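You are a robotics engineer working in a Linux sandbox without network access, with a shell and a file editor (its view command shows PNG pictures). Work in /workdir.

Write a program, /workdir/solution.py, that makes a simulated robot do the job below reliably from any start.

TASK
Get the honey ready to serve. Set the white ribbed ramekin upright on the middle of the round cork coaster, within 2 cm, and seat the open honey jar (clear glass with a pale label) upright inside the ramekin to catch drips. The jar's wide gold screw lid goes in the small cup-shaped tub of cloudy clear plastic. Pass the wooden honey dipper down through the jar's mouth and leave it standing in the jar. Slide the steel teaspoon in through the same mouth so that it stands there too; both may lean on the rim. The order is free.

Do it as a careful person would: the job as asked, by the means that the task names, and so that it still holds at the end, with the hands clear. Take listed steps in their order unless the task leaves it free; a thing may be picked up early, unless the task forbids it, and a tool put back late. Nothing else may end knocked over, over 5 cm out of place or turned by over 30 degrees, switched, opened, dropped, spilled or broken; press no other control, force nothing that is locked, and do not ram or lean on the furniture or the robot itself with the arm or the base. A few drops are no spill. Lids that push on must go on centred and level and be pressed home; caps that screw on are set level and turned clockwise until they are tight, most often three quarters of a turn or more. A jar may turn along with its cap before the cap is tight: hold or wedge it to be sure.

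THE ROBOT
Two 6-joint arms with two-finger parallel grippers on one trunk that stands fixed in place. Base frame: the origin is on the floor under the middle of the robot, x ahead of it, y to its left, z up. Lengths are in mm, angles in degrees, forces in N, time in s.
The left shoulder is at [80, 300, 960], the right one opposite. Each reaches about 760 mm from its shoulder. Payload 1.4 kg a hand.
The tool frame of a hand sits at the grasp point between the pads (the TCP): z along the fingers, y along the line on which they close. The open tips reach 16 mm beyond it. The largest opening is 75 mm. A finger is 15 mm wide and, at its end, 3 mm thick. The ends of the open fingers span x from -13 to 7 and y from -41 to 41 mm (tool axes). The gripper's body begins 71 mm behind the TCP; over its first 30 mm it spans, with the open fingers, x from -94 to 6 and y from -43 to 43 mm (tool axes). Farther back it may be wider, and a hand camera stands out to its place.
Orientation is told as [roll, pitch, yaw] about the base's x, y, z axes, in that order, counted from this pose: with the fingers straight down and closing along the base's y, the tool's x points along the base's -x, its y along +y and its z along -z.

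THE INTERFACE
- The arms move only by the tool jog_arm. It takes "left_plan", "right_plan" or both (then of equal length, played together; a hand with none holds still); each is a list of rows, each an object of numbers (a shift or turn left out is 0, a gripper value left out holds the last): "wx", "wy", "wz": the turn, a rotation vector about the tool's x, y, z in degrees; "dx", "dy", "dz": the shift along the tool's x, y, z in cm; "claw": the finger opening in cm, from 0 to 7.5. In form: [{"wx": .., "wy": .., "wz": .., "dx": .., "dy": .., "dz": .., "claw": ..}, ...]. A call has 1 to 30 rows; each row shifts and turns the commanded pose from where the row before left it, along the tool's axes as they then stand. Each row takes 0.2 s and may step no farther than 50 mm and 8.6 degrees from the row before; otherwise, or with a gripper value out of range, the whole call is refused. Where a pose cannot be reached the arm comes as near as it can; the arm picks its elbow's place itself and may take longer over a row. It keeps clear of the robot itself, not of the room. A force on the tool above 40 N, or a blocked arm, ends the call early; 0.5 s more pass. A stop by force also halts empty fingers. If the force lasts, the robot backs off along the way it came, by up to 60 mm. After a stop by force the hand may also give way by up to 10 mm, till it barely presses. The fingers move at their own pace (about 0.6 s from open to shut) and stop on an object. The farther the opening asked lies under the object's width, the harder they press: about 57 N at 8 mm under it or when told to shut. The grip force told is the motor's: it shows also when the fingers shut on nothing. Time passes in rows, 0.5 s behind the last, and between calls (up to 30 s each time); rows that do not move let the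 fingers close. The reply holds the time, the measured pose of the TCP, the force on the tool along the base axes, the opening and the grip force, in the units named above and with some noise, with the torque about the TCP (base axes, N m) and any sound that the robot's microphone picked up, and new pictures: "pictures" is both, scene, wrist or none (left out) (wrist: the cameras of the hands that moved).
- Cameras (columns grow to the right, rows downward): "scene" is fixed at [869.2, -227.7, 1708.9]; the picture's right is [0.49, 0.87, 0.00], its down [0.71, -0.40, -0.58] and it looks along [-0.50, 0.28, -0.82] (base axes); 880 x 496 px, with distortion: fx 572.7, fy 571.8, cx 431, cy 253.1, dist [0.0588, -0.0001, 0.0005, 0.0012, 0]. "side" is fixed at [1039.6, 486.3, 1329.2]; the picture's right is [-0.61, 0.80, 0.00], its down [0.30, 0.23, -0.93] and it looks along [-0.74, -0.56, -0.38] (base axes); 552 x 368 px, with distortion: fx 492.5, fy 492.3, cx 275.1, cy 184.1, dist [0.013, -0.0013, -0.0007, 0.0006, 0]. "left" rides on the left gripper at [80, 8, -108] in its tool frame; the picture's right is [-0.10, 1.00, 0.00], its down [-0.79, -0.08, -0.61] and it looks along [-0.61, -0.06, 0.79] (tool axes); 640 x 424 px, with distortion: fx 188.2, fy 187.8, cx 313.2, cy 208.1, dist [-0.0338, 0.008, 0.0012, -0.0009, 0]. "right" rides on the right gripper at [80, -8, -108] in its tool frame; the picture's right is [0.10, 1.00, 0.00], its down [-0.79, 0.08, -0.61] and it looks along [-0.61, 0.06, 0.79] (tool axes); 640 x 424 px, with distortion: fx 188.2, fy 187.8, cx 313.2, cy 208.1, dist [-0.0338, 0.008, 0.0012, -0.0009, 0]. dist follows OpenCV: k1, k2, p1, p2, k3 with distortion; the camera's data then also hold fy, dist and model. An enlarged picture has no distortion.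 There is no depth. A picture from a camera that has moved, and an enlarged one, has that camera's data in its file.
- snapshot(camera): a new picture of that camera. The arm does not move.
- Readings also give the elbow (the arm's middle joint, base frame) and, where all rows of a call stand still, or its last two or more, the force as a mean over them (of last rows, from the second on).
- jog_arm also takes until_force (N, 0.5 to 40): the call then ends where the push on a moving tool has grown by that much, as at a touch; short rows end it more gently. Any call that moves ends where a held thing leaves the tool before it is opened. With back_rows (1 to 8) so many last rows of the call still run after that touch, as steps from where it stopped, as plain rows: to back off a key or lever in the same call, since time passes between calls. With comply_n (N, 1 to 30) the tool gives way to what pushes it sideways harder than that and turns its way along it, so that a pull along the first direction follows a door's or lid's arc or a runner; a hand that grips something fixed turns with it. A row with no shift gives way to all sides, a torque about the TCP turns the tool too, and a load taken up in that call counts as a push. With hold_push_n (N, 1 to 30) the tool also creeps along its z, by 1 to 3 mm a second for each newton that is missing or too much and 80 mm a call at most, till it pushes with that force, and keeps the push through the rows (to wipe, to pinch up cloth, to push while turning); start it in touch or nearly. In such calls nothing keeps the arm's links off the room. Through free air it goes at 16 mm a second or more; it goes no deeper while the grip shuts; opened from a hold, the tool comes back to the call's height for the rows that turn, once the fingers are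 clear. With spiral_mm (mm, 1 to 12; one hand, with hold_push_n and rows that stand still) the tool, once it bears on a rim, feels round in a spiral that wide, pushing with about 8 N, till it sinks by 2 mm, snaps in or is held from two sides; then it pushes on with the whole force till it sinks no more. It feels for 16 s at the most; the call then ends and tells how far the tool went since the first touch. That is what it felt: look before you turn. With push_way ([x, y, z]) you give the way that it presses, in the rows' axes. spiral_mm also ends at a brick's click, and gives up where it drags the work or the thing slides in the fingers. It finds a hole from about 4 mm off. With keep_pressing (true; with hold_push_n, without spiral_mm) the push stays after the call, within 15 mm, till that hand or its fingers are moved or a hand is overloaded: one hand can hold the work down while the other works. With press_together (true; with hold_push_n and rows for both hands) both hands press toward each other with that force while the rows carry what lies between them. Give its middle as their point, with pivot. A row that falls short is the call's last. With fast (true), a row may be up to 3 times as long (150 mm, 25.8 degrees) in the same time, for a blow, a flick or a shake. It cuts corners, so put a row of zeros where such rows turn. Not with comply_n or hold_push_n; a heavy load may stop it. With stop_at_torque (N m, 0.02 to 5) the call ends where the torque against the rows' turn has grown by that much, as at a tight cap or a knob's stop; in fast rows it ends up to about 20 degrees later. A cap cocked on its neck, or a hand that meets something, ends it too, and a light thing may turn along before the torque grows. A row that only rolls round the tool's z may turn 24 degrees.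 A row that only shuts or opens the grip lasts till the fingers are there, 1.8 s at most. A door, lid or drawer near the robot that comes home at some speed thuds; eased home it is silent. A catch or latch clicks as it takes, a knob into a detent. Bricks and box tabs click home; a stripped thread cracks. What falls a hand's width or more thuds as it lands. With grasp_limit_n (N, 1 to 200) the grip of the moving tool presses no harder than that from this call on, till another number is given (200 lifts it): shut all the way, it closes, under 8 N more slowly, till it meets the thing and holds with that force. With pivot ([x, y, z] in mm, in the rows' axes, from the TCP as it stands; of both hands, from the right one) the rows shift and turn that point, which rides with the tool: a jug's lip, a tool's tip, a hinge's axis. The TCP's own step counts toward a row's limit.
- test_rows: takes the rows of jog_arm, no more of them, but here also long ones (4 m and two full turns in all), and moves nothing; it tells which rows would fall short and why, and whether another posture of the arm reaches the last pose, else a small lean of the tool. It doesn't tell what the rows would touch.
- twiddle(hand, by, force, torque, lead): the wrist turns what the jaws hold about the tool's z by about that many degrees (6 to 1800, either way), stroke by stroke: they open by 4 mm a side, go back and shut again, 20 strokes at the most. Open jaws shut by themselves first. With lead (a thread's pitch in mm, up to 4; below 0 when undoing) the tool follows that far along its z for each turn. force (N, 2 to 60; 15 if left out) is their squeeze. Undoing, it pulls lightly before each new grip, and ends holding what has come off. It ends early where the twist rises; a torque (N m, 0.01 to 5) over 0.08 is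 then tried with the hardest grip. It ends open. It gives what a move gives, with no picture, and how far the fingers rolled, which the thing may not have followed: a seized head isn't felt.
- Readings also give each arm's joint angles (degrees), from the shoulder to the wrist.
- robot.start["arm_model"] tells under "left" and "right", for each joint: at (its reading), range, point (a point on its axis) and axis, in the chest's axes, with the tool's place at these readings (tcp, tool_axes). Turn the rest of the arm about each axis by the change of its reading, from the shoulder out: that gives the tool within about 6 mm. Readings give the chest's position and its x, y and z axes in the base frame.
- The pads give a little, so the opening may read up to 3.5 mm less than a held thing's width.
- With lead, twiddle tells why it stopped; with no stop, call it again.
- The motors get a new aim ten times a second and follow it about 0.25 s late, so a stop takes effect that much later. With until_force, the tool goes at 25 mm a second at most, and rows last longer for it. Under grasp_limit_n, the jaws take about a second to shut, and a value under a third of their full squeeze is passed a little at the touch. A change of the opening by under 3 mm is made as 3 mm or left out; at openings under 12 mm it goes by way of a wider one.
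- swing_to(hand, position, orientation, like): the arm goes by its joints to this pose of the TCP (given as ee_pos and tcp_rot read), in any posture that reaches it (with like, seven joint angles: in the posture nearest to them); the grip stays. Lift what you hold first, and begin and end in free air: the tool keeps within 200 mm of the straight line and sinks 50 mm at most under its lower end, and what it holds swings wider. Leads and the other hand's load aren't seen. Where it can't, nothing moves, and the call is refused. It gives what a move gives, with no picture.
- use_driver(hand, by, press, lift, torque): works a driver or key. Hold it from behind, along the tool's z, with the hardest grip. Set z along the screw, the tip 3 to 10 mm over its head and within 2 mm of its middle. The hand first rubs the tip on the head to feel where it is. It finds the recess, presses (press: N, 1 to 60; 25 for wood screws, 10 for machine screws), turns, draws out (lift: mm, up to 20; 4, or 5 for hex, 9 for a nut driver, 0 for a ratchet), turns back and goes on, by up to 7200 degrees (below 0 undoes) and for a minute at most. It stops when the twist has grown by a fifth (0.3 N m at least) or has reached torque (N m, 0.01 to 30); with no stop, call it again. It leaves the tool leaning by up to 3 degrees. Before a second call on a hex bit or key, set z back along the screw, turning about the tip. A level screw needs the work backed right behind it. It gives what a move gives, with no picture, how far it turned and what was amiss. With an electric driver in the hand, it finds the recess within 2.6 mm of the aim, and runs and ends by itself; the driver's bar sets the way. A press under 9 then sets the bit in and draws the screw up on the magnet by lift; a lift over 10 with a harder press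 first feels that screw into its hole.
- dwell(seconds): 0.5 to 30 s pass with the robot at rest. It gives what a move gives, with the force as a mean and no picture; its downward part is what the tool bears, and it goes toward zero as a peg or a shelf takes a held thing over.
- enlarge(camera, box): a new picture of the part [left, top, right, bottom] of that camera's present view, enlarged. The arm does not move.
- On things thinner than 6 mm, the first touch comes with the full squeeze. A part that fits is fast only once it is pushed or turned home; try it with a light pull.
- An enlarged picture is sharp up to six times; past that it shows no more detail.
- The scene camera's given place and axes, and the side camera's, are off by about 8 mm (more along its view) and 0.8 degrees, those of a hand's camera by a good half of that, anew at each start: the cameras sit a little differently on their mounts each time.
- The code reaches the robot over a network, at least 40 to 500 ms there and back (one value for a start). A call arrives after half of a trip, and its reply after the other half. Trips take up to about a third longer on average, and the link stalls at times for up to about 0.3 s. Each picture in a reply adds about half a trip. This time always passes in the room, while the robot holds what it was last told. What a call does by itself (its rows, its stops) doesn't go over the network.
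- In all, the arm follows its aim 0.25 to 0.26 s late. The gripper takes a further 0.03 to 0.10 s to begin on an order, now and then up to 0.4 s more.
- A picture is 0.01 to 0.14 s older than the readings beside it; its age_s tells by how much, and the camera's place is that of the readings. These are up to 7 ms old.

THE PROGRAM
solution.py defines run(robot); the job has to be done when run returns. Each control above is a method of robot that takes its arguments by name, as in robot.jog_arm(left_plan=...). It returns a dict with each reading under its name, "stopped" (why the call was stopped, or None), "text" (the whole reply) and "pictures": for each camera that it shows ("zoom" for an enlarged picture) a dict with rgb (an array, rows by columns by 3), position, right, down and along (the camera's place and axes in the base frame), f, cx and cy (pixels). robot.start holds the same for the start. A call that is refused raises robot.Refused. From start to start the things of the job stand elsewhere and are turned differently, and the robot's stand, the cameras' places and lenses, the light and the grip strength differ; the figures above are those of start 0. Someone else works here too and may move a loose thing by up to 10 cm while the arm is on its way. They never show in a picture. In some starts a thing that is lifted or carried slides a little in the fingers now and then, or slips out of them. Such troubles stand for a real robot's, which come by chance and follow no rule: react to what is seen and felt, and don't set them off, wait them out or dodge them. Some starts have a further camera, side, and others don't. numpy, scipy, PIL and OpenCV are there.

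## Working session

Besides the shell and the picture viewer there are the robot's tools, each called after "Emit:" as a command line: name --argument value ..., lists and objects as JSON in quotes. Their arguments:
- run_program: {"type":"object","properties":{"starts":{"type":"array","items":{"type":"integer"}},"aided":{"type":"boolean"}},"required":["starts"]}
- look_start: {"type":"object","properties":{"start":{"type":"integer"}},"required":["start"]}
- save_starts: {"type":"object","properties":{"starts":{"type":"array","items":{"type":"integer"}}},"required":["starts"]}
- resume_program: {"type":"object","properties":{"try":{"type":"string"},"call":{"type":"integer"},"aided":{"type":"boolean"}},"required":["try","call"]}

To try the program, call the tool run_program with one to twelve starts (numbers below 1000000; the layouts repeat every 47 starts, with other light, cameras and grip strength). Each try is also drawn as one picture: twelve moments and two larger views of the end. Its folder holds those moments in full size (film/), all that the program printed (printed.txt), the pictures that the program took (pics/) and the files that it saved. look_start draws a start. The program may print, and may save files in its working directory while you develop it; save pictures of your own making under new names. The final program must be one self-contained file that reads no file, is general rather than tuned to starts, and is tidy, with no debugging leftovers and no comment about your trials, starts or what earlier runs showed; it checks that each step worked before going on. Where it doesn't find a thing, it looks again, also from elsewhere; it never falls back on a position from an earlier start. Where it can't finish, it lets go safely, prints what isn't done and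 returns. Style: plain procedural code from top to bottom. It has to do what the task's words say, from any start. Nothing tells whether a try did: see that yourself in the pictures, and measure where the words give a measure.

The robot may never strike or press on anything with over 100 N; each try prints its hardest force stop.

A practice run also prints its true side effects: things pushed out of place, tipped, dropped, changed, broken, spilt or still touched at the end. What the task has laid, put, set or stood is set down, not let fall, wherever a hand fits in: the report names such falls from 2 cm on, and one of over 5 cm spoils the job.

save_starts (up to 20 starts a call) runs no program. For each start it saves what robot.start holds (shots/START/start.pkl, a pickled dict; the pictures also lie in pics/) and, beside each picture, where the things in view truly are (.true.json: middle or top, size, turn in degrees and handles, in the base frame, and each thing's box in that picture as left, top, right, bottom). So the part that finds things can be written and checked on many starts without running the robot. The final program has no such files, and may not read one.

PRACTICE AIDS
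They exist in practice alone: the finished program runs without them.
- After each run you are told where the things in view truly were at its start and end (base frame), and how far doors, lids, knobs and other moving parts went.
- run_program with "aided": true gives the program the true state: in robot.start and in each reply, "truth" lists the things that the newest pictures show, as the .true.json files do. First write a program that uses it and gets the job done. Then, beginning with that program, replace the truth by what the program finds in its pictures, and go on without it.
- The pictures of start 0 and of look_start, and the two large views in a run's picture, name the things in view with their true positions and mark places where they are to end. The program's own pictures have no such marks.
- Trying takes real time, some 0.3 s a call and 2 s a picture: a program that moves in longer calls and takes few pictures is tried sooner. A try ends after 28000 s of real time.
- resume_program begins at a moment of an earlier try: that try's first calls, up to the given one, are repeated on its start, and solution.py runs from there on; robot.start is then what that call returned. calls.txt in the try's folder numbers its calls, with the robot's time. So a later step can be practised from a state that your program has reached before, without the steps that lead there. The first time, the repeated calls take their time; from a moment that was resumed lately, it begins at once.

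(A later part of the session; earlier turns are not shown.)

```bash
cd /workdir; mkdir -p v; cat > mont.py <<'E'
import sys,pickle,numpy as np,cv2
def mont(imgs,cols,path,scale=1.0,labels=None):
    ims=[]
    for i,im in enumerate(imgs):
        im=cv2.resize(im,None,fx=scale,fy=scale,interpolation=cv2.INTER_AREA if scale<1 else cv2.INTER_CUBIC)
        im=np.ascontiguousarray(im)
        if labels: cv2.putText(im,str(labels[i]),(4,16),0,0.55,(255,0,0),2)
        ims.append(im)
    h=max(i.shape[0] for i in ims); w=max(i.shape[1] for i in ims)
    rows=(len(ims)+cols-1)//cols
    M=np.zeros((rows*h,cols*w,3),np.uint8)
    for i,im in enumerate(ims):
        M[i//cols*h:i//cols*h+im.shape[0],i%cols*w:i%cols*w+im.shape[1]]=im
    cv2.imwrite(path,M[...,::-1])
if __name__=='__main__':
    cam=sys.argv[1]; ss=[int(x) for x in sys.argv[3:]]
    mont([pickle.load(open(f'shots/{s}/start.pkl','rb'))['pictures'][cam]['rgb'] for s in ss],3,'v/m.png',float(sys.argv[2]),ss)
E
python3 mont.py scene 0.7 1 2 3 4 5 6 7 8 9 10 11 12
python3 -c "
import pickle,numpy as np
np.set_printoptions(precision=2,suppress=True,linewidth=200)
for s in list(range(0,24))+[47,48,49]:
    d=pickle.load(open(f'shots/{s}/start.pkl','rb'))
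    p=d['pictures']['scene'];q=d['pictures'].get('side')
    print(s,p['position'],p['along'],p['f'],p['rgb'].shape[:2],q['position'],q['f'],d['pictures']['left']['f'],d['pictures']['left']['rgb'].shape[:2],d['left_ee_pos'],d['chest position'])
"
```

```text
0 [ 869.2 -227.7 1708.9] [-0.5   0.28 -0.82] 572.7 (496, 880) [1039.6  486.3 1329.2] 492.5 188.2 (424, 640) [306.5, 300.2, 885.5] [-0.1, -0.2, 959.9]
1 [ 950.4 -520.5 1597.8] [-0.47  0.5  -0.73] 532.0 (496, 880) [1267.7  247.  1354.7] 492.5 188.2 (424, 640) [399.2, 296.4, 885.2] [0.2, 0.0, 959.9]
2 [ 273.1  452.2 1712.8] [ 0.27 -0.54 -0.8 ] 433.0 (496, 880) [ 611.7  762.1 1334. ] 492.5 188.2 (424, 640) [398.1, 300.1, 885.4] [-0.0, 0.1, 960.1]
3 [ 601.2  698.3 1585.3] [-0.16 -0.72 -0.67] 481.2 (496, 880) [1230.5 -426.  1204.8] 492.5 188.2 (424, 640) [396.8, 299.5, 884.7] [0.0, -0.1, 960.0]
4 [ 606.2  520.7 1681.3] [-0.2  -0.58 -0.79] 483.9 (496, 880) [1206.4  165.9 1281.8] 492.5 188.2 (424, 640) [307.3, 300.4, 885.8] [0.0, 0.2, 960.1]
5 [ 781.6  417.6 1769.5] [-0.43 -0.39 -0.82] 512.7 (496, 880) [1094.7  984.  1493.6] 492.5 188.2 (424, 640) [305.1, 300.6, 884.2] [0.0, 0.0, 960.1]
6 [  75.  -604.2 2023.8] [ 0.28  0.46 -0.84] 664.6 (496, 880) [ 755.5 -743.5 1257.7] 492.5 188.2 (424, 640) [305.6, 297.6, 885.3] [0.0, 0.2, 959.9]
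7 [ 994.5 -364.3 1508.6] [-0.67  0.43 -0.61] 592.3 (496, 880) [1160.9  893.  1352.7] 492.5 188.2 (424, 640) [306.6, 300.3, 885.2] [-0.2, 0.1, 959.9]
8 [ 596.2 -646.2 1521.7] [-0.23  0.76 -0.61] 621.3 (496, 880) [ 959.7  511.8 1391.5] 492.5 188.2 (424, 640) [305.2, 301.7, 885.0] [-0.1, 0.1, 959.9]
9 [1058.7  789.1 1688.6] [-0.54 -0.64 -0.55] 664.6 (496, 880) [ 625.6 1117.1 1409.4] 492.5 188.2 (424, 640) [305.2, 298.8, 884.9] [-0.0, -0.1, 960.1]
10 [ 282.2 -627.7 1599.3] [ 0.17  0.75 -0.64] 664.6 (496, 880) [  872.1 -1058.   1320.4] 492.5 188.2 (424, 640) [306.3, 300.2, 884.7] [-0.0, -0.1, 959.9]
11 [ 736.6 -532.9 1612.3] [-0.37  0.62 -0.69] 649.6 (496, 880) [ 855.   695.3 1360.6] 433.8 188.2 (424, 640) [306.6, 302.1, 885.2] [0.1, 0.1, 960.2]
12 [1142.8   54.9 1490.8] [-0.84 -0.06 -0.54] 664.6 (496, 880) [1017.  -613.6 1320.7] 471.8 188.2 (424, 640) [306.0, 297.6, 1033.5] [0.1, -0.1, 959.9]
13 [ 834.9 -577.  1450.4] [-0.55  0.63 -0.55] 583.4 (496, 880) [  592.5 -1441.6  1623. ] 492.5 188.2 (424, 640) [307.2, 299.8, 884.8] [-0.2, -0.1, 960.1]
14 [  24.5  456.5 1643.4] [ 0.44 -0.53 -0.72] 486.8 (496, 880) [-297.2  927.1 1277.9] 492.5 188.2 (424, 640) [307.9, 300.7, 886.1] [-0.1, -0.1, 960.1]
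15 [ 350.5 -525.6 1687.5] [ 0.09  0.65 -0.76] 506.4 (496, 880) [  749.2 -1019.4  1517.3] 492.5 188.2 (424, 640) [305.6, 301.9, 884.9] [0.1, 0.1, 960.0]
16 [ 777.7  455.1 1698.1] [-0.46 -0.46 -0.76] 563.7 (496, 880) [ 980.5 -505.7 1328.1] 458.7 188.2 (424, 640) [305.6, 299.4, 884.8] [0.0, 0.0, 959.9]
17 [ 438.9  693.8 1584.9] [-0.04 -0.73 -0.68] 493.6 (496, 880) [-200.2  689.2 1838.3] 492.5 188.2 (424, 640) [307.2, 301.3, 885.3] [-0.1, 0.1, 959.9]
18 [ 760.7 -521.8 1609.3] [-0.37  0.57 -0.73] 502.1 (496, 880) [ 913.1  714.2 1229.9] 492.5 188.2 (424, 640) [306.0, 301.1, 884.5] [-0.1, -0.0, 960.1]
19 [ 817.1  351.5 1716.1] [-0.42 -0.36 -0.83] 458.1 (496, 880) [1213.6   68.6 1362.3] 486.4 188.2 (424, 640) [305.6, 300.5, 886.3] [0.1, -0.1, 959.7]
20 [ 771.5  883.8 1865.1] [-0.26 -0.66 -0.7 ] 664.6 (496, 880) [1250.4  -41.7 1305.9] 492.5 188.2 (424, 640) [306.2, 298.1, 885.3] [-0.0, -0.0, 960.0]
21 [ 163.5 -343.3 1712.7] [ 0.49  0.47 -0.73] 664.6 (496, 880) [1014.5  625.8 1204.7] 480.3 188.2 (424, 640) [397.9, 300.8, 885.6] [0.1, 0.0, 960.1]
22 [ 528.8 -614.1 1579.8] [-0.17  0.73 -0.66] 567.6 (496, 880) [1162.2  273.1 1383.4] 492.5 188.2 (424, 640) [306.1, 301.4, 884.9] [0.0, -0.1, 960.0]
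23 [ 909.7 -375.8 1614.7] [-0.52  0.44 -0.73] 577.4 (496, 880) [1237.4   -8.5 1272.4] 492.5 188.2 (424, 640) [304.5, 299.6, 886.4] [0.2, 0.1, 959.9]
47 [ 773.9  494.1 1629.1] [-0.39 -0.55 -0.73] 527.6 (496, 880) [ 866.3 1071.5 1302.8] 492.5 188.2 (424, 640) [306.6, 299.6, 885.6] [-0.0, 0.2, 960.0]
48 [1024.9 -125.6 1734.5] [-0.54  0.13 -0.83] 570.4 (496, 880) [ 787.2 -813.2 1212.7] 481.0 188.2 (424, 640) [398.4, 299.8, 885.3] [0.0, -0.2, 960.0]
49 [ 302.3  585.3 1599. ] [ 0.23 -0.69 -0.69] 447.5 (496, 880) [1169.6  402.4 1375.4] 472.3 188.2 (424, 640) [398.5, 299.3, 885.4] [0.0, -0.0, 959.9]
```

View /workdir/v/m.png

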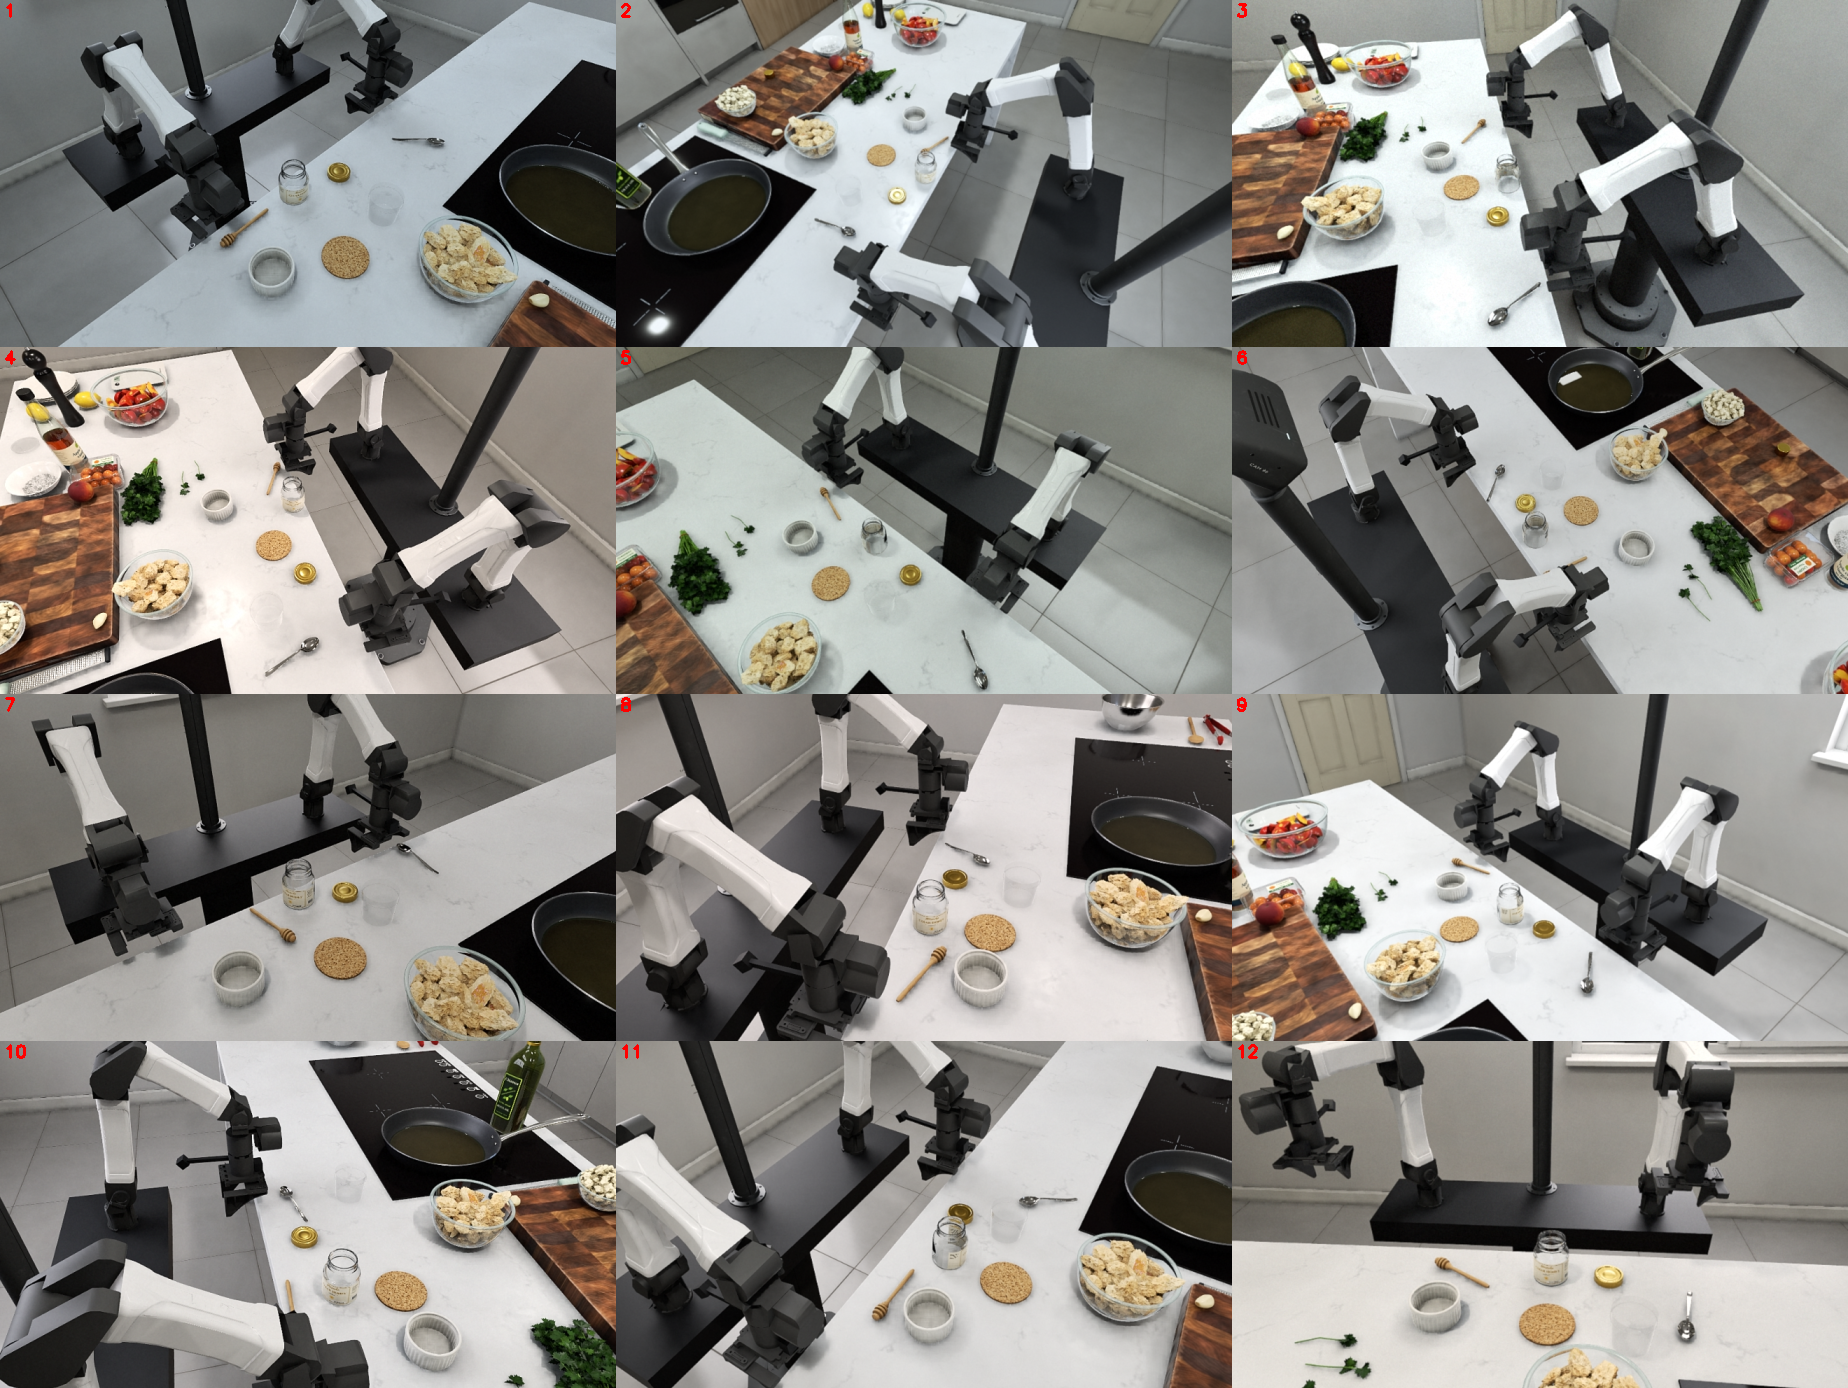

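```bash
cd /workdir; cat > solution.py <<'E'
import pickle, numpy as np
def run(robot):
    out=[]
    s=robot.start
    print(s['truth'] if not isinstance(s['truth'],list) else s['truth'][:2])
    import json
    B={'side':[[100,190,170,255],[235,195,290,272],[285,250,335,292],[215,275,290,352],[180,205,245,252],[312,315,432,360],[400,170,552,310],[130,70,240,220]],
       'scene':[[455,255,505,297],[405,250,462,325],[560,238,615,315],[275,365,350,448]]}
    for c in B:
        for b in B[c]:
            r=robot.enlarge(camera=c,box=b)
            p=r['pictures']['zoom']
            print(c,b,r['time_s'],{k:(v.shape if k=='rgb' else v) for k,v in p.items() if k in('rgb','f','cx','cy','fy','dist','along')})
            out.append(p)
    print(r['text'], r.keys())
    r=robot.enlarge(camera='left',box=[170,160,490,424]); out.append(r['pictures']['zoom'])
    pickle.dump(out,open('z.pkl','wb'))
E
```

```text
(no output)
```

Emit:
run_program --starts '[0]' --aided true

```text
start 0: the program crashed; ended at 0 s after 1 calls; force stops 0; side effects: none; picture: runs/004_start0/film.png
truly, at the start (base frame, mm): ramekin middle [545.0, -221.0, 923.0], turned -89.0 degrees; coaster middle [589.0, -43.0, 903.0], turned 84.0 degrees; honey jar middle [467.0, 15.0, 948.0], turned 106.0 degrees; lid middle [460.0, 110.0, 907.0], turned -90.0 degrees; clear plastic tub middle [621.0, 129.0, 936.0], turned 76.0 degrees; honey dipper middle [451.0, -108.0, 912.0], turned 179.0 degrees; honey jar top [467.0, 15.0, 904.0], turned 106.0 degrees; teaspoon middle [547.0, 266.0, 907.0], turned 125.0 degrees; parsley sprig middle [662.0, -378.0, 909.0], turned 94.0 degrees; parsley sprig middle [712.0, -335.0, 909.0], turned 86.0 degrees
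truly, at the end (base frame, mm): ramekin middle [545.0, -221.0, 923.0], turned -89.0 degrees; coaster middle [589.0, -43.0, 903.0], turned 84.0 degrees; honey jar middle [467.0, 15.0, 948.0], turned 106.0 degrees; lid middle [460.0, 110.0, 907.0], turned -90.0 degrees; clear plastic tub middle [621.0, 129.0, 936.0], turned 76.0 degrees; honey dipper middle [451.0, -108.0, 912.0], turned 179.0 degrees; honey jar top [467.0, 15.0, 904.0], turned 106.0 degrees; teaspoon middle [547.0, 266.0, 907.0], turned 125.0 degrees; parsley sprig middle [662.0, -378.0, 909.0], turned 94.0 degrees; parsley sprig middle [712.0, -335.0, 909.0], turned 86.0 degrees
[{'name': 'ramekin', 'centre': [545.0, -221.0, 923.0], 'size': [90.0, 88.0, 46.0], 'yaw': -89.0, 'tilt': 0, 'foot_top_z': [900.0, 946.0]}, {'name': 'coaster', 'centre': [589.0, -43.0, 903.0], 'size': [100.0, 100.0, 6.0], 'yaw': 84.0, 'tilt': 0, 'foot_top_z': [900.0, 906.0]}]
Traceback (most recent call last):
  File "solution.py", line 13, in run
    print(c,b,r['time_s'],{k:(v.shape if k=='rgb' else v) for k,v in p.items() if k in('rgb','f','cx','cy','fy','dist','along')})
              ~^^^^^^^^^^
KeyError: 'time_s'
```

```bash
cd /workdir; sed -i "s/r\['time_s'\],//" solution.py; ls runs/004_start0
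```

```text
calls.txt
film
film.png
pics
printed.txt
solution.py
```

Emit:
run_program --starts '[0]' --aided true

```text
start 0: the program ran to its end; ended at 4 s after 13 calls; force stops 0; side effects: none; picture: runs/005_start0/film.png
truly, at the start (base frame, mm): ramekin middle [545.0, -221.0, 923.0], turned -89.0 degrees; coaster middle [589.0, -43.0, 903.0], turned 84.0 degrees; honey jar middle [467.0, 15.0, 948.0], turned 106.0 degrees; lid middle [460.0, 110.0, 907.0], turned -90.0 degrees; clear plastic tub middle [621.0, 129.0, 936.0], turned 76.0 degrees; honey dipper middle [451.0, -108.0, 912.0], turned 179.0 degrees; honey jar top [467.0, 15.0, 904.0], turned 106.0 degrees; teaspoon middle [547.0, 266.0, 907.0], turned 125.0 degrees; parsley sprig middle [662.0, -378.0, 909.0], turned 94.0 degrees; parsley sprig middle [712.0, -335.0, 909.0], turned 86.0 degrees
truly, at the end (base frame, mm): ramekin middle [545.0, -221.0, 923.0], turned -89.0 degrees; coaster middle [589.0, -43.0, 903.0], turned 84.0 degrees; honey jar middle [467.0, 15.0, 948.0], turned 106.0 degrees; lid middle [460.0, 110.0, 907.0], turned -90.0 degrees; clear plastic tub middle [621.0, 129.0, 936.0], turned 76.0 degrees; honey dipper middle [451.0, -108.0, 912.0], turned 179.0 degrees; honey jar top [467.0, 15.0, 904.0], turned 106.0 degrees; teaspoon middle [547.0, 266.0, 907.0], turned 125.0 degrees; parsley sprig middle [662.0, -378.0, 909.0], turned 94.0 degrees; parsley sprig middle [712.0, -335.0, 909.0], turned 86.0 degrees
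[{'name': 'ramekin', 'centre': [545.0, -221.0, 923.0], 'size': [90.0, 88.0, 46.0], 'yaw': -89.0, 'tilt': 0, 'foot_top_z': [900.0, 946.0]}, {'name': 'coaster', 'centre': [589.0, -43.0, 903.0], 'size': [100.0, 100.0, 6.0], 'yaw': 84.0, 'tilt': 0, 'foot_top_z': [900.0, 906.0]}]
side [100, 190, 170, 255] {'along': array([-0.7363, -0.5613, -0.3779]), 'f': 2820.4, 'cx': 1077.7, 'cy': -34.1, 'rgb': (372, 552, 3)}
side [235, 195, 290, 272] {'along': array([-0.7363, -0.5613, -0.3779]), 'f': 2381.7, 'cx': 336.9, 'cy': -53.0, 'rgb': (372, 552, 3)}
side [285, 250, 335, 292] {'along': array([-0.7363, -0.5613, -0.3779]), 'f': 4362.7, 'cx': -33.0, 'cy': -583.8, 'rgb': (372, 552, 3)}
side [215, 275, 290, 352] {'along': array([-0.7363, -0.5613, -0.3779]), 'f': 2384.2, 'cx': 385.4, 'cy': -440.4, 'rgb': (372, 552, 3)}
side [180, 205, 245, 252] {'along': array([-0.7363, -0.5613, -0.3779]), 'f': 3900.3, 'cx': 771.7, 'cy': -165.5, 'rgb': (372, 552, 3)}
side [312, 315, 432, 360] {'along': array([-0.7363, -0.5613, -0.3779]), 'f': 2270.6, 'cx': -169.8, 'cy': -487.3, 'rgb': (372, 552, 3)}
side [400, 170, 552, 310] {'along': array([-0.7363, -0.5613, -0.3779]), 'f': 1311.3, 'cx': -184.1, 'cy': 37.4, 'rgb': (372, 552, 3)}
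side [130, 70, 240, 220] {'along': array([-0.7363, -0.5613, -0.3779]), 'f': 1222.7, 'cx': 499.5, 'cy': 283.0, 'rgb': (372, 552, 3)}
scene [455, 255, 505, 297] {'along': array([-0.5031,  0.2836, -0.8163]), 'f': 6780.7, 'cx': -139.1, 'cy': -23.0, 'rgb': (497, 880, 3)}
scene [405, 250, 462, 325] {'along': array([-0.5031,  0.2836, -0.8163]), 'f': 3794.6, 'cx': 423.3, 'cy': 20.7, 'rgb': (497, 880, 3)}
scene [560, 238, 615, 315] {'along': array([-0.5031,  0.2836, -0.8163]), 'f': 3710.9, 'cx': -568.2, 'cy': 97.6, 'rgb': (497, 880, 3)}
scene [275, 365, 350, 448] {'along': array([-0.5031,  0.2836, -0.8163]), 'f': 3460.1, 'cx': 1151.6, 'cy': -672.9, 'rgb': (497, 880, 3)}
6.04 times; it has an f, cx and cy of its own dict_keys(['stopped', 'text', '6.04 times; it has an f, cx and cy of its own', 'truth', 'pictures'])
```

```bash
cd /workdir; ls runs/005_start0 runs/005_start0/pics | head -50; cat runs/005_start0/calls.txt | head -3; python3 -c "
import pickle,glob
from mont import mont
z=pickle.load(open(glob.glob('runs/005_start0/**/z.pkl',recursive=True)[0],'rb'))
import cv2
mont([cv2.resize(p['rgb'],(552,int(552*p['rgb'].shape[0]/p['rgb'].shape[1])),interpolation=cv2.INTER_AREA) for p in z[:11]+z[12:]],3,'v/m.png')
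"
```

```text
runs/005_start0:
calls.txt
film
film.png
pics
printed.txt
solution.py
z.pkl

runs/005_start0/pics:
000_left.json
000_left.png
000_right.json
000_right.png
000_scene.json
000_scene.png
000_side.json
000_side.png
001_zoom.json
001_zoom.png
002_zoom.json
002_zoom.png
003_zoom.json
003_zoom.png
004_zoom.json
004_zoom.png
005_zoom.json
005_zoom.png
006_zoom.json
006_zoom.png
007_zoom.json
007_zoom.png
008_zoom.json
008_zoom.png
009_zoom.json
009_zoom.png
010_zoom.json
010_zoom.png
011_zoom.json
011_zoom.png
012_zoom.json
012_zoom.png
013_zoom.json
013_zoom.png
1 0.1 s enlarge
2 0.4 s enlarge
3 0.7 s enlarge
```

View /workdir/v/m.png

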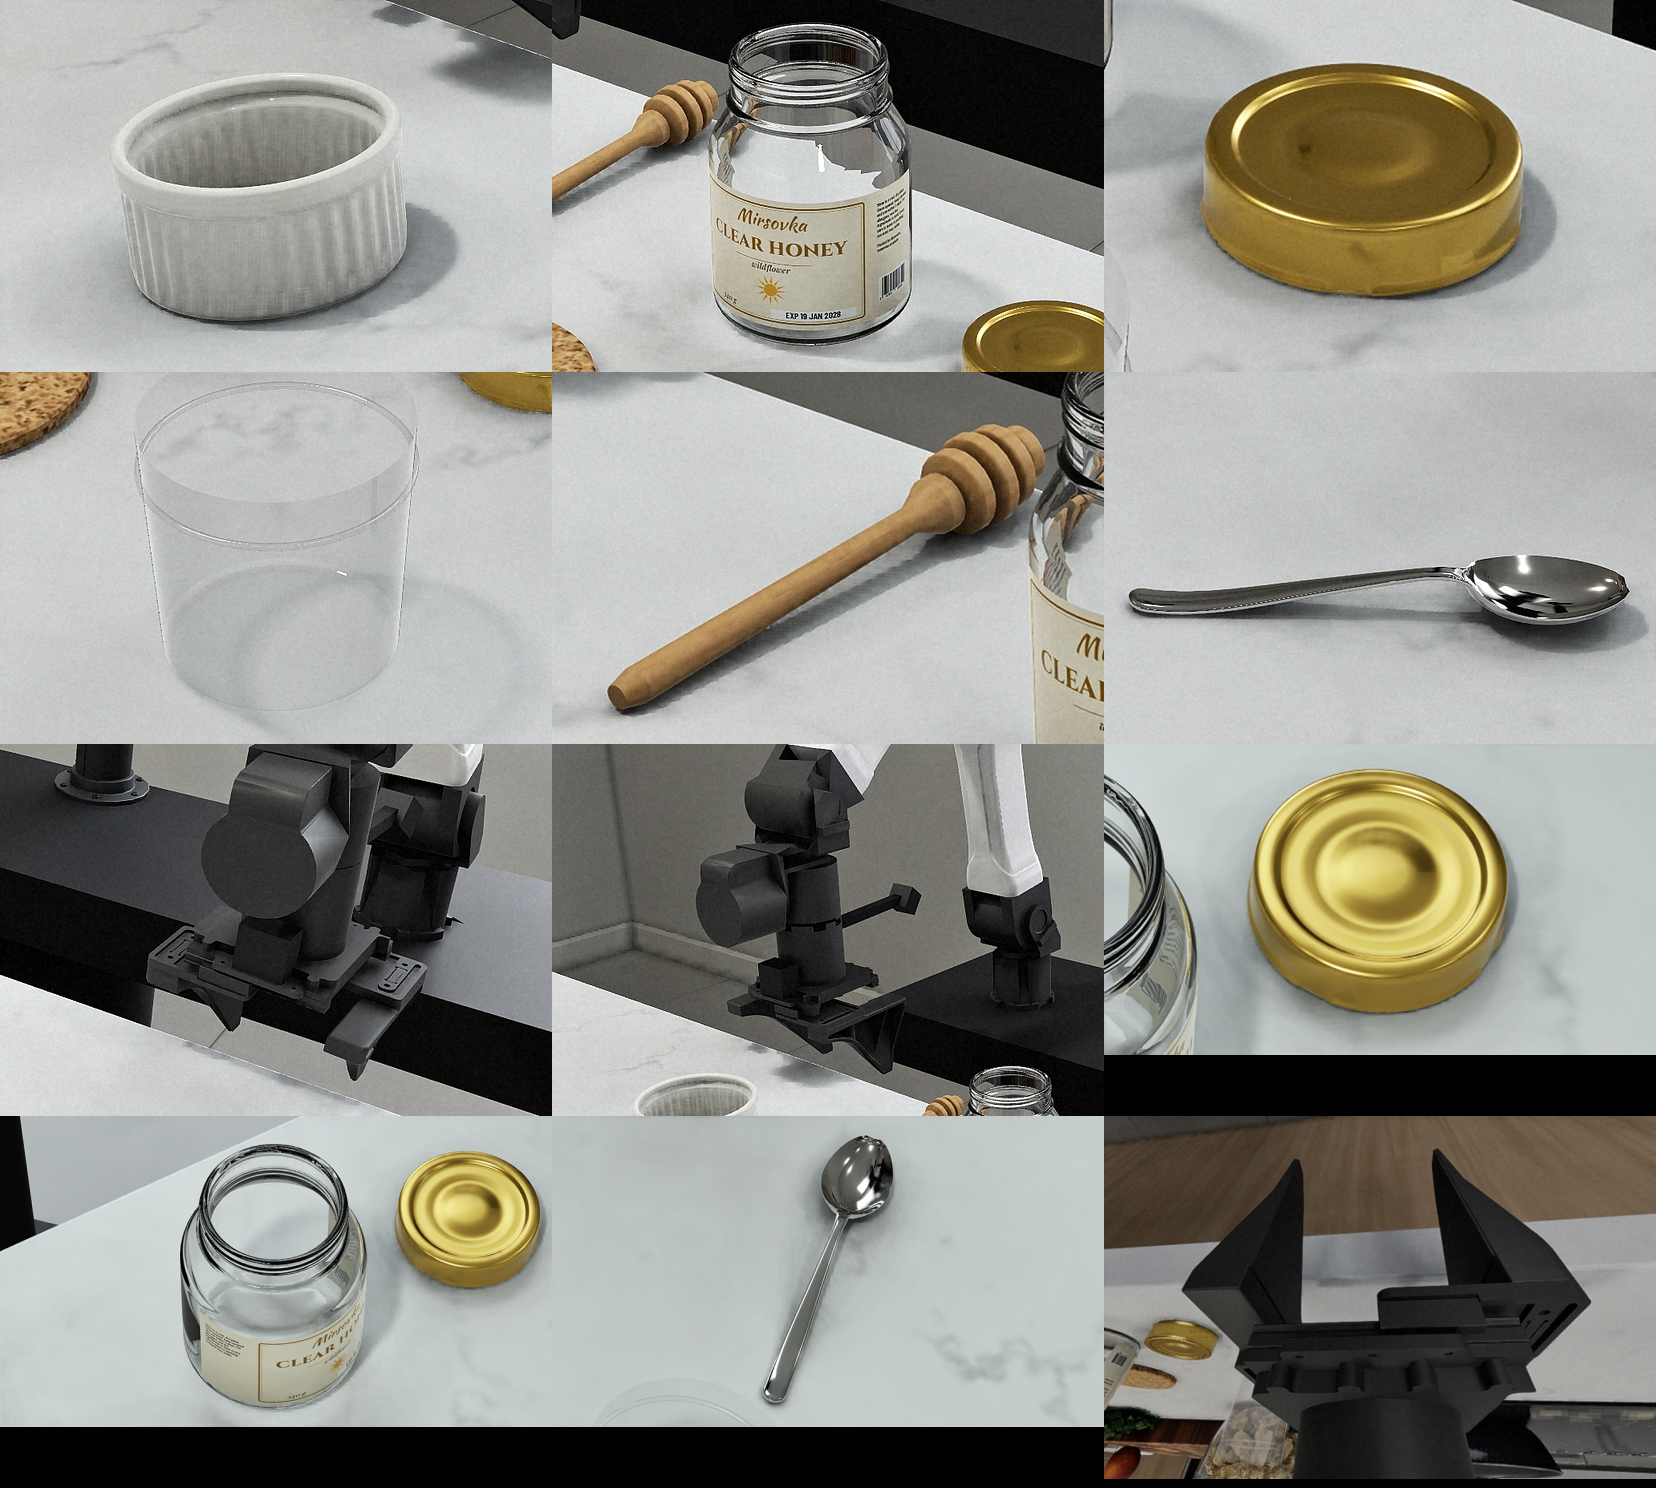

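```bash
cd /workdir; mkdir -p parts; cat > parts/kin0.py <<'E'
import pickle, json, time
import numpy as np, cv2
from scipy.spatial.transform import Rotation as Rot
np.set_printoptions(precision=1,suppress=True,linewidth=200)
DOWN=np.diag([-1.,1.,-1.])
def rot(v): return Rot.from_rotvec(np.radians(v)).as_matrix()
def rvec(R): return np.degrees(Rot.from_matrix(R).as_rotvec())
def pose(r,h):
    return np.array(r[h+'_ee_pos'],float), Rot.from_euler('xyz',r[h+'_tcp_rot'],degrees=True).as_matrix()@DOWN
def hand_rot(yaw,tilt,roll=0):
    return rot([0,0,yaw])@rot([0,-tilt,0])@DOWN@rot([0,0,roll])
def rows_to(p0,R0,p1,R1,step=40,turn=7.5):
    w=rvec(R0.T@R1); n=int(max(1,np.ceil(np.linalg.norm(p1-p0)/step),np.ceil(np.linalg.norm(w)/turn)))
    rows=[];R=R0
    for i in range(n):
        d=R.T@(p1-p0)/n/10
        rows.append(dict(dx=d[0],dy=d[1],dz=d[2],wx=w[0]/n,wy=w[1]/n,wz=w[2]/n))
        R=R@rot(w/n)
    return [{k:float(v) for k,v in r.items()} for r in rows]
E
cat > exp.py <<'E'
def run(robot):
    s=robot.start; log=[]
    cmd={h:pose(s,h) for h in('left','right')}
    def show(tag,r,h):
        p,R=pose(r,h)
        print(f"{tag:10s} t={r['time_s']:.1f} err",p-cmd[h][0],rvec(R@cmd[h][1].T),'F',r[h+'_contact_force'],'q',r[h+'_joint angles'],r['stopped'])
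    def go(h,p,R,pic=None,step=40,**k):
        p=np.array(p,float)
        rows=rows_to(*cmd[h],p,R,step); cmd[h]=(p,R)
        kw={h+'_plan':rows}
        if pic: kw['pictures']=pic
        r=robot.jog_arm(**kw,**k); show(str(p),r,h); return r
    def still(h,n=3):
        r=robot.jog_arm(**{h+'_plan':[{}]*n}); show('still',r,h); return r
    h='right'
    r=go(h,[307,-302,1050],DOWN); print(r['text'])
    for i in range(3): still(h)
    print(robot.test_rows(right_plan=rows_to(*cmd[h],np.array([700,-100,1050.]),DOWN,400,90))['text'])
    r=go(h,[450,-200,1080],hand_rot(15,10)); still(h)
    for d in [(3,0,0)]*3+[(-3,0,0)]*4+[(0,3,0)]*3+[(0,-3,0)]*4+[(0,0,3)]*3+[(0,0,-3)]*4:
        go(h,cmd[h][0]+d,cmd[h][1])
    r=go(h,[589,-43,1080],hand_rot(25,55)); still(h)
    for d in [(4,0,0)]*2+[(-4,0,0)]*3+[(0,4,0)]*3+[(0,-4,0)]*3+[(0,0,4)]*3+[(0,0,-4)]*4:
        go(h,cmd[h][0]+d,cmd[h][1])
    r=robot.dwell(seconds=3); show('dwell',r,h)
    r=robot.snapshot(camera='right'); print(r.keys())
E
cat parts/kin0.py exp.py > solution.py
```

```text
(no output)
```

Emit:
run_program --starts '[0]'

```text
start 0: the program ran to its end; ended at 50 s after 50 calls; force stops 0; side effects: none; picture: runs/006_start0/film.png
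truly, at the start (base frame, mm): ramekin middle [545.0, -221.0, 923.0], turned -89.0 degrees; coaster middle [589.0, -43.0, 903.0], turned 84.0 degrees; honey jar middle [467.0, 15.0, 948.0], turned 106.0 degrees; lid middle [460.0, 110.0, 907.0], turned -90.0 degrees; clear plastic tub middle [621.0, 129.0, 936.0], turned 76.0 degrees; honey dipper middle [451.0, -108.0, 912.0], turned 179.0 degrees; honey jar top [467.0, 15.0, 904.0], turned 106.0 degrees; teaspoon middle [547.0, 266.0, 907.0], turned 125.0 degrees; parsley sprig middle [662.0, -378.0, 909.0], turned 94.0 degrees; parsley sprig middle [712.0, -335.0, 909.0], turned 86.0 degrees
truly, at the end (base frame, mm): ramekin middle [545.0, -221.0, 923.0], turned -89.0 degrees; coaster middle [589.0, -43.0, 903.0], turned 84.0 degrees; honey jar middle [467.0, 15.0, 948.0], turned 106.0 degrees; lid middle [460.0, 110.0, 907.0], turned -90.0 degrees; clear plastic tub middle [621.0, 129.0, 936.0], turned 76.0 degrees; honey dipper middle [451.0, -108.0, 912.0], turned 179.0 degrees; honey jar top [467.0, 15.0, 904.0], turned 106.0 degrees; teaspoon middle [547.0, 266.0, 907.0], turned 125.0 degrees; parsley sprig middle [662.0, -378.0, 909.0], turned 94.0 degrees; parsley sprig middle [712.0, -335.0, 909.0], turned 86.0 degrees; piece of bread middle [749.0, 26.0, 961.0]; piece of bread middle [764.0, 8.0, 971.0]; piece of bread middle [749.0, 45.0, 980.0]; piece of bread middle [784.0, -4.0, 956.0]; piece of bread middle [773.0, 25.0, 968.0]; piece of bread middle [782.0, 10.0, 939.0]
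3. 1080.] t=31.8 err [-73.3 -95.7 -62.3] [ -0.5   6.1 -10.2] F [-4.6, -1.5, -1.6] q [19.7, 14.5, 0.0, 91.0, 25.5, 92.6, 4.5] None
[ 593.  -43. 1080.] t=32.7 err [-70.  -94.7 -61.8] [ -0.5   6.1 -10.1] F [2.3, 0.3, -0.8] q [19.8, 14.4, 0.0, 91.0, 25.5, 92.7, 4.5] None
[ 589.  -43. 1080.] t=33.7 err [-69.2 -93.8 -64.3] [-0.8  6.4 -9.9] F [8.3, 3.0, 2.4] q [20.1, 14.1, 0.0, 91.7, 25.5, 92.9, 4.5] None
[ 585.  -43. 1080.] t=34.6 err [-69.9 -93.5 -64.9] [-0.9  6.6 -9.7] F [5.0, 2.1, 2.5] q [20.4, 13.3, 0.0, 92.7, 25.5, 93.0, 4.5] None
[ 585.  -39. 1080.] t=35.5 err [-70.8 -95.  -64.9] [-1.1  6.5 -9.6] F [2.5, 0.2, 0.6] q [20.8, 13.3, 0.0, 92.7, 25.5, 93.3, 4.6] None
[ 585.  -35. 1080.] t=36.4 err [-71.7 -96.3 -65.1] [-1.1  6.5 -9.6] F [-1.9, -1.5, -1.9] q [21.2, 13.3, 0.0, 92.6, 25.6, 93.6, 4.8] None
[ 585.  -31. 1080.] t=37.3 err [-72.8 -95.9 -64.2] [-1.   6.3 -9.7] F [-5.0, -2.3, -1.9] q [21.9, 13.4, 0.0, 92.5, 25.5, 94.2, 5.3] None
[ 585.  -35. 1080.] t=38.2 err [-72.2 -93.  -63.7] [-1.   6.3 -9.8] F [-0.9, -0.6, -0.7] q [21.7, 13.3, 0.0, 92.5, 25.5, 94.1, 5.2] None
[ 585.  -39. 1080.] t=39.1 err [-71.3 -91.9 -63.7] [ -1.    6.3 -10.1] F [1.1, 1.0, 0.8] q [21.4, 13.3, 0.0, 92.5, 25.5, 94.0, 5.2] None
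[ 585.  -43. 1080.] t=40.0 err [-71.  -91.6 -65.7] [ -1.1   6.5 -10.3] F [6.9, 3.0, 2.5] q [20.9, 13.2, 0.0, 92.9, 25.5, 93.9, 5.0] None
[ 585.  -43. 1084.] t=40.9 err [-71.3 -91.7 -69.9] [ -1.2   6.6 -10.3] F [0.7, 0.7, -1.4] q [20.9, 13.3, 0.0, 92.9, 25.6, 93.9, 5.0] None
[ 585.  -43. 1088.] t=41.8 err [-71.1 -92.6 -71. ] [ -1.2   6.7 -10.3] F [-1.4, 0.8, -2.1] q [20.8, 13.2, 0.0, 92.2, 26.4, 93.8, 4.9] None
[ 585.  -43. 1092.] t=42.6 err [-70.2 -93.  -69. ] [ -1.1   6.4 -10.4] F [-2.3, -0.3, -3.3] q [20.7, 13.2, 0.0, 91.0, 27.3, 93.8, 4.9] None
[ 585.  -43. 1088.] t=43.5 err [-69.7 -92.7 -64.5] [ -1.    6.2 -10.3] F [3.3, 2.4, 1.7] q [20.7, 13.2, 0.0, 91.1, 27.0, 93.8, 4.9] None
[ 585.  -43. 1084.] t=44.4 err [-70.8 -93.3 -65.7] [ -1.2   6.6 -10.3] F [3.5, 2.8, 2.0] q [20.7, 13.2, 0.0, 92.0, 26.4, 93.8, 4.8] None
[ 585.  -43. 1080.] t=45.3 err [-70.7 -93.1 -65.5] [ -1.1   6.5 -10.3] F [4.2, 1.9, 2.2] q [20.7, 13.2, 0.0, 92.9, 25.4, 93.8, 4.9] None
[ 585.  -43. 1076.] t=46.2 err [-70.9 -92.8 -64.5] [ -1.1   6.4 -10.3] F [3.6, 0.8, 1.6] q [20.8, 13.2, 0.0, 93.7, 24.7, 93.8, 4.9] None
dwell      t=49.9 err [-71.  -92.9 -64.7] [ -1.1   6.5 -10.3] F [3.8, 1.8, 0.8] q [20.8, 13.2, 0.0, 93.7, 24.7, 93.8, 4.9] None
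dict_keys(['stopped', 'text', 'taken', 'pictures'])
```

```bash
cd /workdir; head -62 runs/006_start0/printed.txt | cut -c1-260; head -3 runs/006_start0/calls.txt
```

```text
[ 307. -302. 1050.] t=1.7 err [ -1.8  -0.6 -17.1] [-0.3  0.   0. ] F [-4.4, 0.4, -3.4] q [-0.3, 4.8, 0.0, 87.4, 87.7, 90.3, -0.3] None
time_s: 1.7
left_ee_pos: [306.5, 300.1, 885.5]
left_tcp_rot: [0.3, -0.3, -0.5]
left_contact_force: [0.5, -0.3, 0.5]
left_ft_torque: [-0.03, 0.01, 0.0]
left_width: 75.0
left_grip_force: 0.1
left_joint angles: [0.2, 7.8, 0.0, 118.2, 53.7, 90.3, -0.3]
left_elbow: [115.9, 299.9, 1222.1]
right_ee_pos: [305.2, -302.6, 1032.9]
right_tcp_rot: [-0.3, 0.0, 0.0]
right_contact_force: [-4.4, 0.4, -3.4]
right_ft_torque: [-0.03, -0.07, 0.02]
right_width: 75.0
right_grip_force: 0.0
right_joint angles: [-0.3, 4.8, 0.0, 87.4, 87.7, 90.3, -0.3]
right_elbow: [102.0, -300.0, 1223.1]
right hand out of reach, approached as far as the arm can: row 5 (row 5: joint 4 at its end (1 is at the shoulder); short by 18.0 mm and 0.0 degrees)
right joints allow a turn about the tool's z of: [120.0, -120.0]
chest position: [-0.1, -0.2, 959.9]
chest axes: [[1.0, 0.0, 0.0], [0.0, 1.0, 0.0], [0.0, 0.0, 1.0]]
still      t=2.9 err [ -1.6  -1.  -17.1] [-0.3  0.  -0.1] F [-3.3, 0.0, -3.0] q [-0.4, 4.8, 0.0, 87.4, 87.7, 90.3, -0.3] None
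still      t=4.2 err [ -1.6  -1.  -17. ] [-0.3  0.  -0.1] F [-3.9, 0.8, -2.5] q [-0.4, 4.9, 0.0, 87.4, 87.7, 90.3, -0.3] None
still      t=5.5 err [ -1.5  -1.  -17. ] [-0.3  0.  -0.1] F [-3.3, 0.6, -2.6] q [-0.4, 4.9, 0.0, 87.4, 87.7, 90.3, -0.3] None
right hand would fall short: row 1, 2 (row 1: joint 4 at its end (1 is at the shoulder); short by 199.0 mm and 0.0 degrees; no clear posture reaches the last pose from here)
[ 450. -200. 1080.] t=6.7 err [-96.4 -68.7 -38.3] [ -0.9   5.8 -10.1] F [-5.6, -2.0, -4.1] q [5.9, 12.8, 0.0, 75.5, 87.5, 90.0, 1.0] None
still      t=8.0 err [-96.2 -68.5 -38.3] [ -0.9   5.7 -10. ] F [-3.0, -0.8, -2.8] q [5.9, 12.8, 0.0, 75.5, 87.5, 89.9, 1.0] None
[ 453. -200. 1080.] t=8.9 err [-96.6 -68.6 -39.4] [ -0.9   5.8 -10.1] F [-3.9, -0.4, -2.1] q [5.9, 13.5, 0.0, 74.9, 87.5, 89.9, 1.0] None
[ 456. -200. 1080.] t=9.8 err [-96.7 -68.4 -40.2] [ -0.9   5.8 -10.1] F [-4.4, -1.6, -3.4] q [5.8, 14.1, 0.0, 74.3, 87.5, 89.9, 1.0] None
[ 459. -200. 1080.] t=10.7 err [-96.4 -69.4 -40.9] [ -0.9   5.8 -10.2] F [-3.9, 0.8, -3.1] q [5.6, 14.8, 0.0, 73.6, 87.5, 89.9, 0.8] None
[ 456. -200. 1080.] t=11.5 err [-93.7 -68.9 -40.7] [ -0.9   5.8 -10.2] F [-0.2, 0.4, -1.4] q [5.7, 14.8, 0.0, 73.5, 87.6, 89.9, 0.9] None
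[ 453. -200. 1080.] t=12.4 err [-92.4 -68.7 -42.1] [ -1.    6.3 -10.1] F [4.2, 0.1, 2.4] q [5.8, 14.8, 0.0, 74.0, 87.6, 89.9, 0.9] None
[ 450. -200. 1080.] t=13.3 err [-94.1 -68.6 -42.4] [ -1.    6.5 -10. ] F [6.6, 0.6, 3.4] q [5.9, 13.9, 0.0, 75.2, 87.5, 89.9, 0.9] None
[ 447. -200. 1080.] t=14.2 err [-94.  -68.8 -41.6] [ -1.1   6.6 -10. ] F [3.2, 0.3, 2.0] q [5.9, 13.3, 0.0, 75.8, 87.6, 89.9, 0.9] None
[ 447. -197. 1080.] t=15.1 err [-93.9 -69.8 -41.8] [ -1.1   6.6 -10.1] F [-1.8, -1.1, -1.9] q [6.2, 13.3, 0.0, 75.8, 87.6, 89.9, 1.3] None
[ 447. -194. 1080.] t=15.9 err [-94.7 -69.7 -41.5] [ -1.    6.6 -10. ] F [-1.8, -0.5, -2.1] q [6.8, 13.3, 0.0, 75.8, 87.6, 89.9, 1.8] None
[ 447. -191. 1080.] t=16.9 err [-94.3 -69.2 -40.8] [ -0.9   6.4 -10. ] F [-2.1, -0.4, -2.5] q [7.3, 13.3, 0.0, 75.6, 87.6, 89.9, 2.3] None
[ 447. -194. 1080.] t=17.7 err [-94.  -67.7 -40.8] [ -0.9   6.4 -10.2] F [2.6, 0.6, 1.4] q [7.1, 13.3, 0.0, 75.6, 87.6, 89.9, 2.2] None
[ 447. -197. 1080.] t=18.6 err [-93.9 -66.4 -40.8] [ -0.9   6.4 -10.2] F [3.2, 0.4, 1.4] q [6.8, 13.3, 0.0, 75.6, 87.6, 89.9, 2.0] None
[ 447. -200. 1080.] t=19.5 err [-93.8 -67.  -41.1] [ -0.9   6.4 -10.3] F [0.7, 1.4, 1.0] q [6.2, 13.3, 0.0, 75.7, 87.6, 89.9, 1.5] None
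[ 447. -203. 1080.] t=20.4 err [-93.8 -66.5 -41.1] [ -1.    6.5 -10.3] F [-0.5, 0.0, -2.0] q [5.7, 13.3, 0.0, 75.7, 87.6, 89.9, 1.0] None
[ 447. -203. 1083.] t=21.2 err [-94.  -66.4 -44. ] [ -1.    6.5 -10.3] F [1.1, 0.5, -1.0] q [5.8, 13.2, 0.0, 75.7, 87.7, 89.9, 1.0] None
[ 447. -203. 1086.] t=22.1 err [-94.  -66.4 -47. ] [ -1.    6.5 -10.3] F [2.3, 0.4, -0.2] q [5.8, 13.2, 0.0, 75.7, 87.7, 89.9, 1.0] None
[ 447. -203. 1089.] t=23.0 err [-94.1 -67.1 -49. ] [ -0.9   6.3 -10.2] F [1.4, 0.7, -0.9] q [5.6, 13.1, 0.0, 75.7, 87.7, 89.9, 0.8] None
[ 447. -203. 1086.] t=23.9 err [-93.8 -66.5 -46. ] [ -1.    6.3 -10.1] F [4.1, 0.0, 2.6] q [5.7, 13.1, 0.0, 75.7, 87.6, 89.9, 0.8] None
[ 447. -203. 1083.] t=24.8 err [-95.1 -67.1 -45.9] [ -1.    6.3 -10.1] F [4.2, 1.4, 2.5] q [5.7, 12.7, 0.0, 76.8, 86.9, 89.9, 0.8] None
[ 447. -203. 1080.] t=25.7 err [-95.4 -66.7 -45.4] [ -1.    6.3 -10. ] F [1.7, 0.3, 0.4] q [5.8, 12.4, 0.0, 77.8, 86.2, 89.9, 0.8] None
[ 447. -203. 1077.] t=26.6 err [-96.2 -67.4 -45.4] [ -1.    6.3 -10.1] F [4.7, 0.7, 3.3] q [5.7, 12.1, 0.0, 78.8, 85.5, 89.9, 0.8] None
[ 589.  -43. 1080.] t=28.8 err [-70.1 -96.4 -55.9] [ -0.2   5.5 -10.1] F [0.5, -0.8, 0.9] q [19.8, 12.9, 0.0, 91.9, 25.5, 92.7, 4.5] None
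still      t=30.1 err [-70.1 -96.5 -56.2] [ -0.2   5.6 -10.1] F [0.0, -0.4, 1.0] q [19.8, 13.0, 0.0, 91.9, 25.5, 92.7, 4.5] None
[ 593.  -43. 1080.] t=30.9 err [-73.2 -96.1 -63. ] [ -0.5   6.3 -10. ] F [-3.8, -1.7, -1.8] q [19.8, 13.8, 0.0, 91.9, 25.5, 92.7, 4.5] None
[ 597.  -43. 1080.] t=31.8 err [-73.3 -95.7 -62.3] [ -0.5   6.1 -10.2] F [-4.6, -1.5, -1.6] q [19.7, 14.5, 0.0, 91.0, 25.5, 92.6, 4.5] None
[ 593.  -43. 1080.] t=32.7 err [-70.  -94.7 -61.8] [ -0.5   6.1 -10.1] F [2.3, 0.3, -0.8] q [19.8, 14.4, 0.0, 91.0, 25.5, 92.7, 4.5] None
[ 589.  -43. 1080.] t=33.7 err [-69.2 -93.8 -64.3] [-0.8  6.4 -9.9] F [8.3, 3.0, 2.4] q [20.1, 14.1, 0.0, 91.7, 25.5, 92.9, 4.5] None
[ 585.  -43. 1080.] t=34.6 err [-69.9 -93.5 -64.9] [-0.9  6.6 -9.7] F [5.0, 2.1, 2.5] q [20.4, 13.3, 0.0, 92.7, 25.5, 93.0, 4.5] None
[ 585.  -39. 1080.] t=35.5 err [-70.8 -95.  -64.9] [-1.1  6.5 -9.6] F [2.5, 0.2, 0.6] q [20.8, 13.3, 0.0, 92.7, 25.5, 93.3, 4.6] None
[ 585.  -35. 1080.] t=36.4 err [-71.7 -96.3 -65.1] [-1.1  6.5 -9.6] F [-1.9, -1.5, -1.9] q [21.2, 13.3, 0.0, 92.6, 25.6, 93.6, 4.8] None
[ 585.  -31. 1080.] t=37.3 err [-72.8 -95.9 -64.2] [-1.   6.3 -9.7] F [-5.0, -2.3, -1.9] q [21.9, 13.4, 0.0, 92.5, 25.5, 94.2, 5.3] None
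[ 585.  -35. 1080.] t=38.2 err [-72.2 -93.  -63.7] [-1.   6.3 -9.8] F [-0.9, -0.6, -0.7] q [21.7, 13.3, 0.0, 92.5, 25.5, 94.1, 5.2] None
[ 585.  -39. 1080.] t=39.1 err [-71.3 -91.9 -63.7] [ -1.    6.3 -10.1] F [1.1, 1.0, 0.8] q [21.4, 13.3, 0.0, 92.5, 25.5, 94.0, 5.2] None
[ 585.  -43. 1080.] t=40.0 err [-71.  -91.6 -65.7] [ -1.1   6.5 -10.3] F [6.9, 3.0, 2.5] q [20.9, 13.2, 0.0, 92.9, 25.5, 93.9, 5.0] None
1 1.7 s jog_arm
2 2.9 s jog_arm
3 4.2 s jog_arm
```

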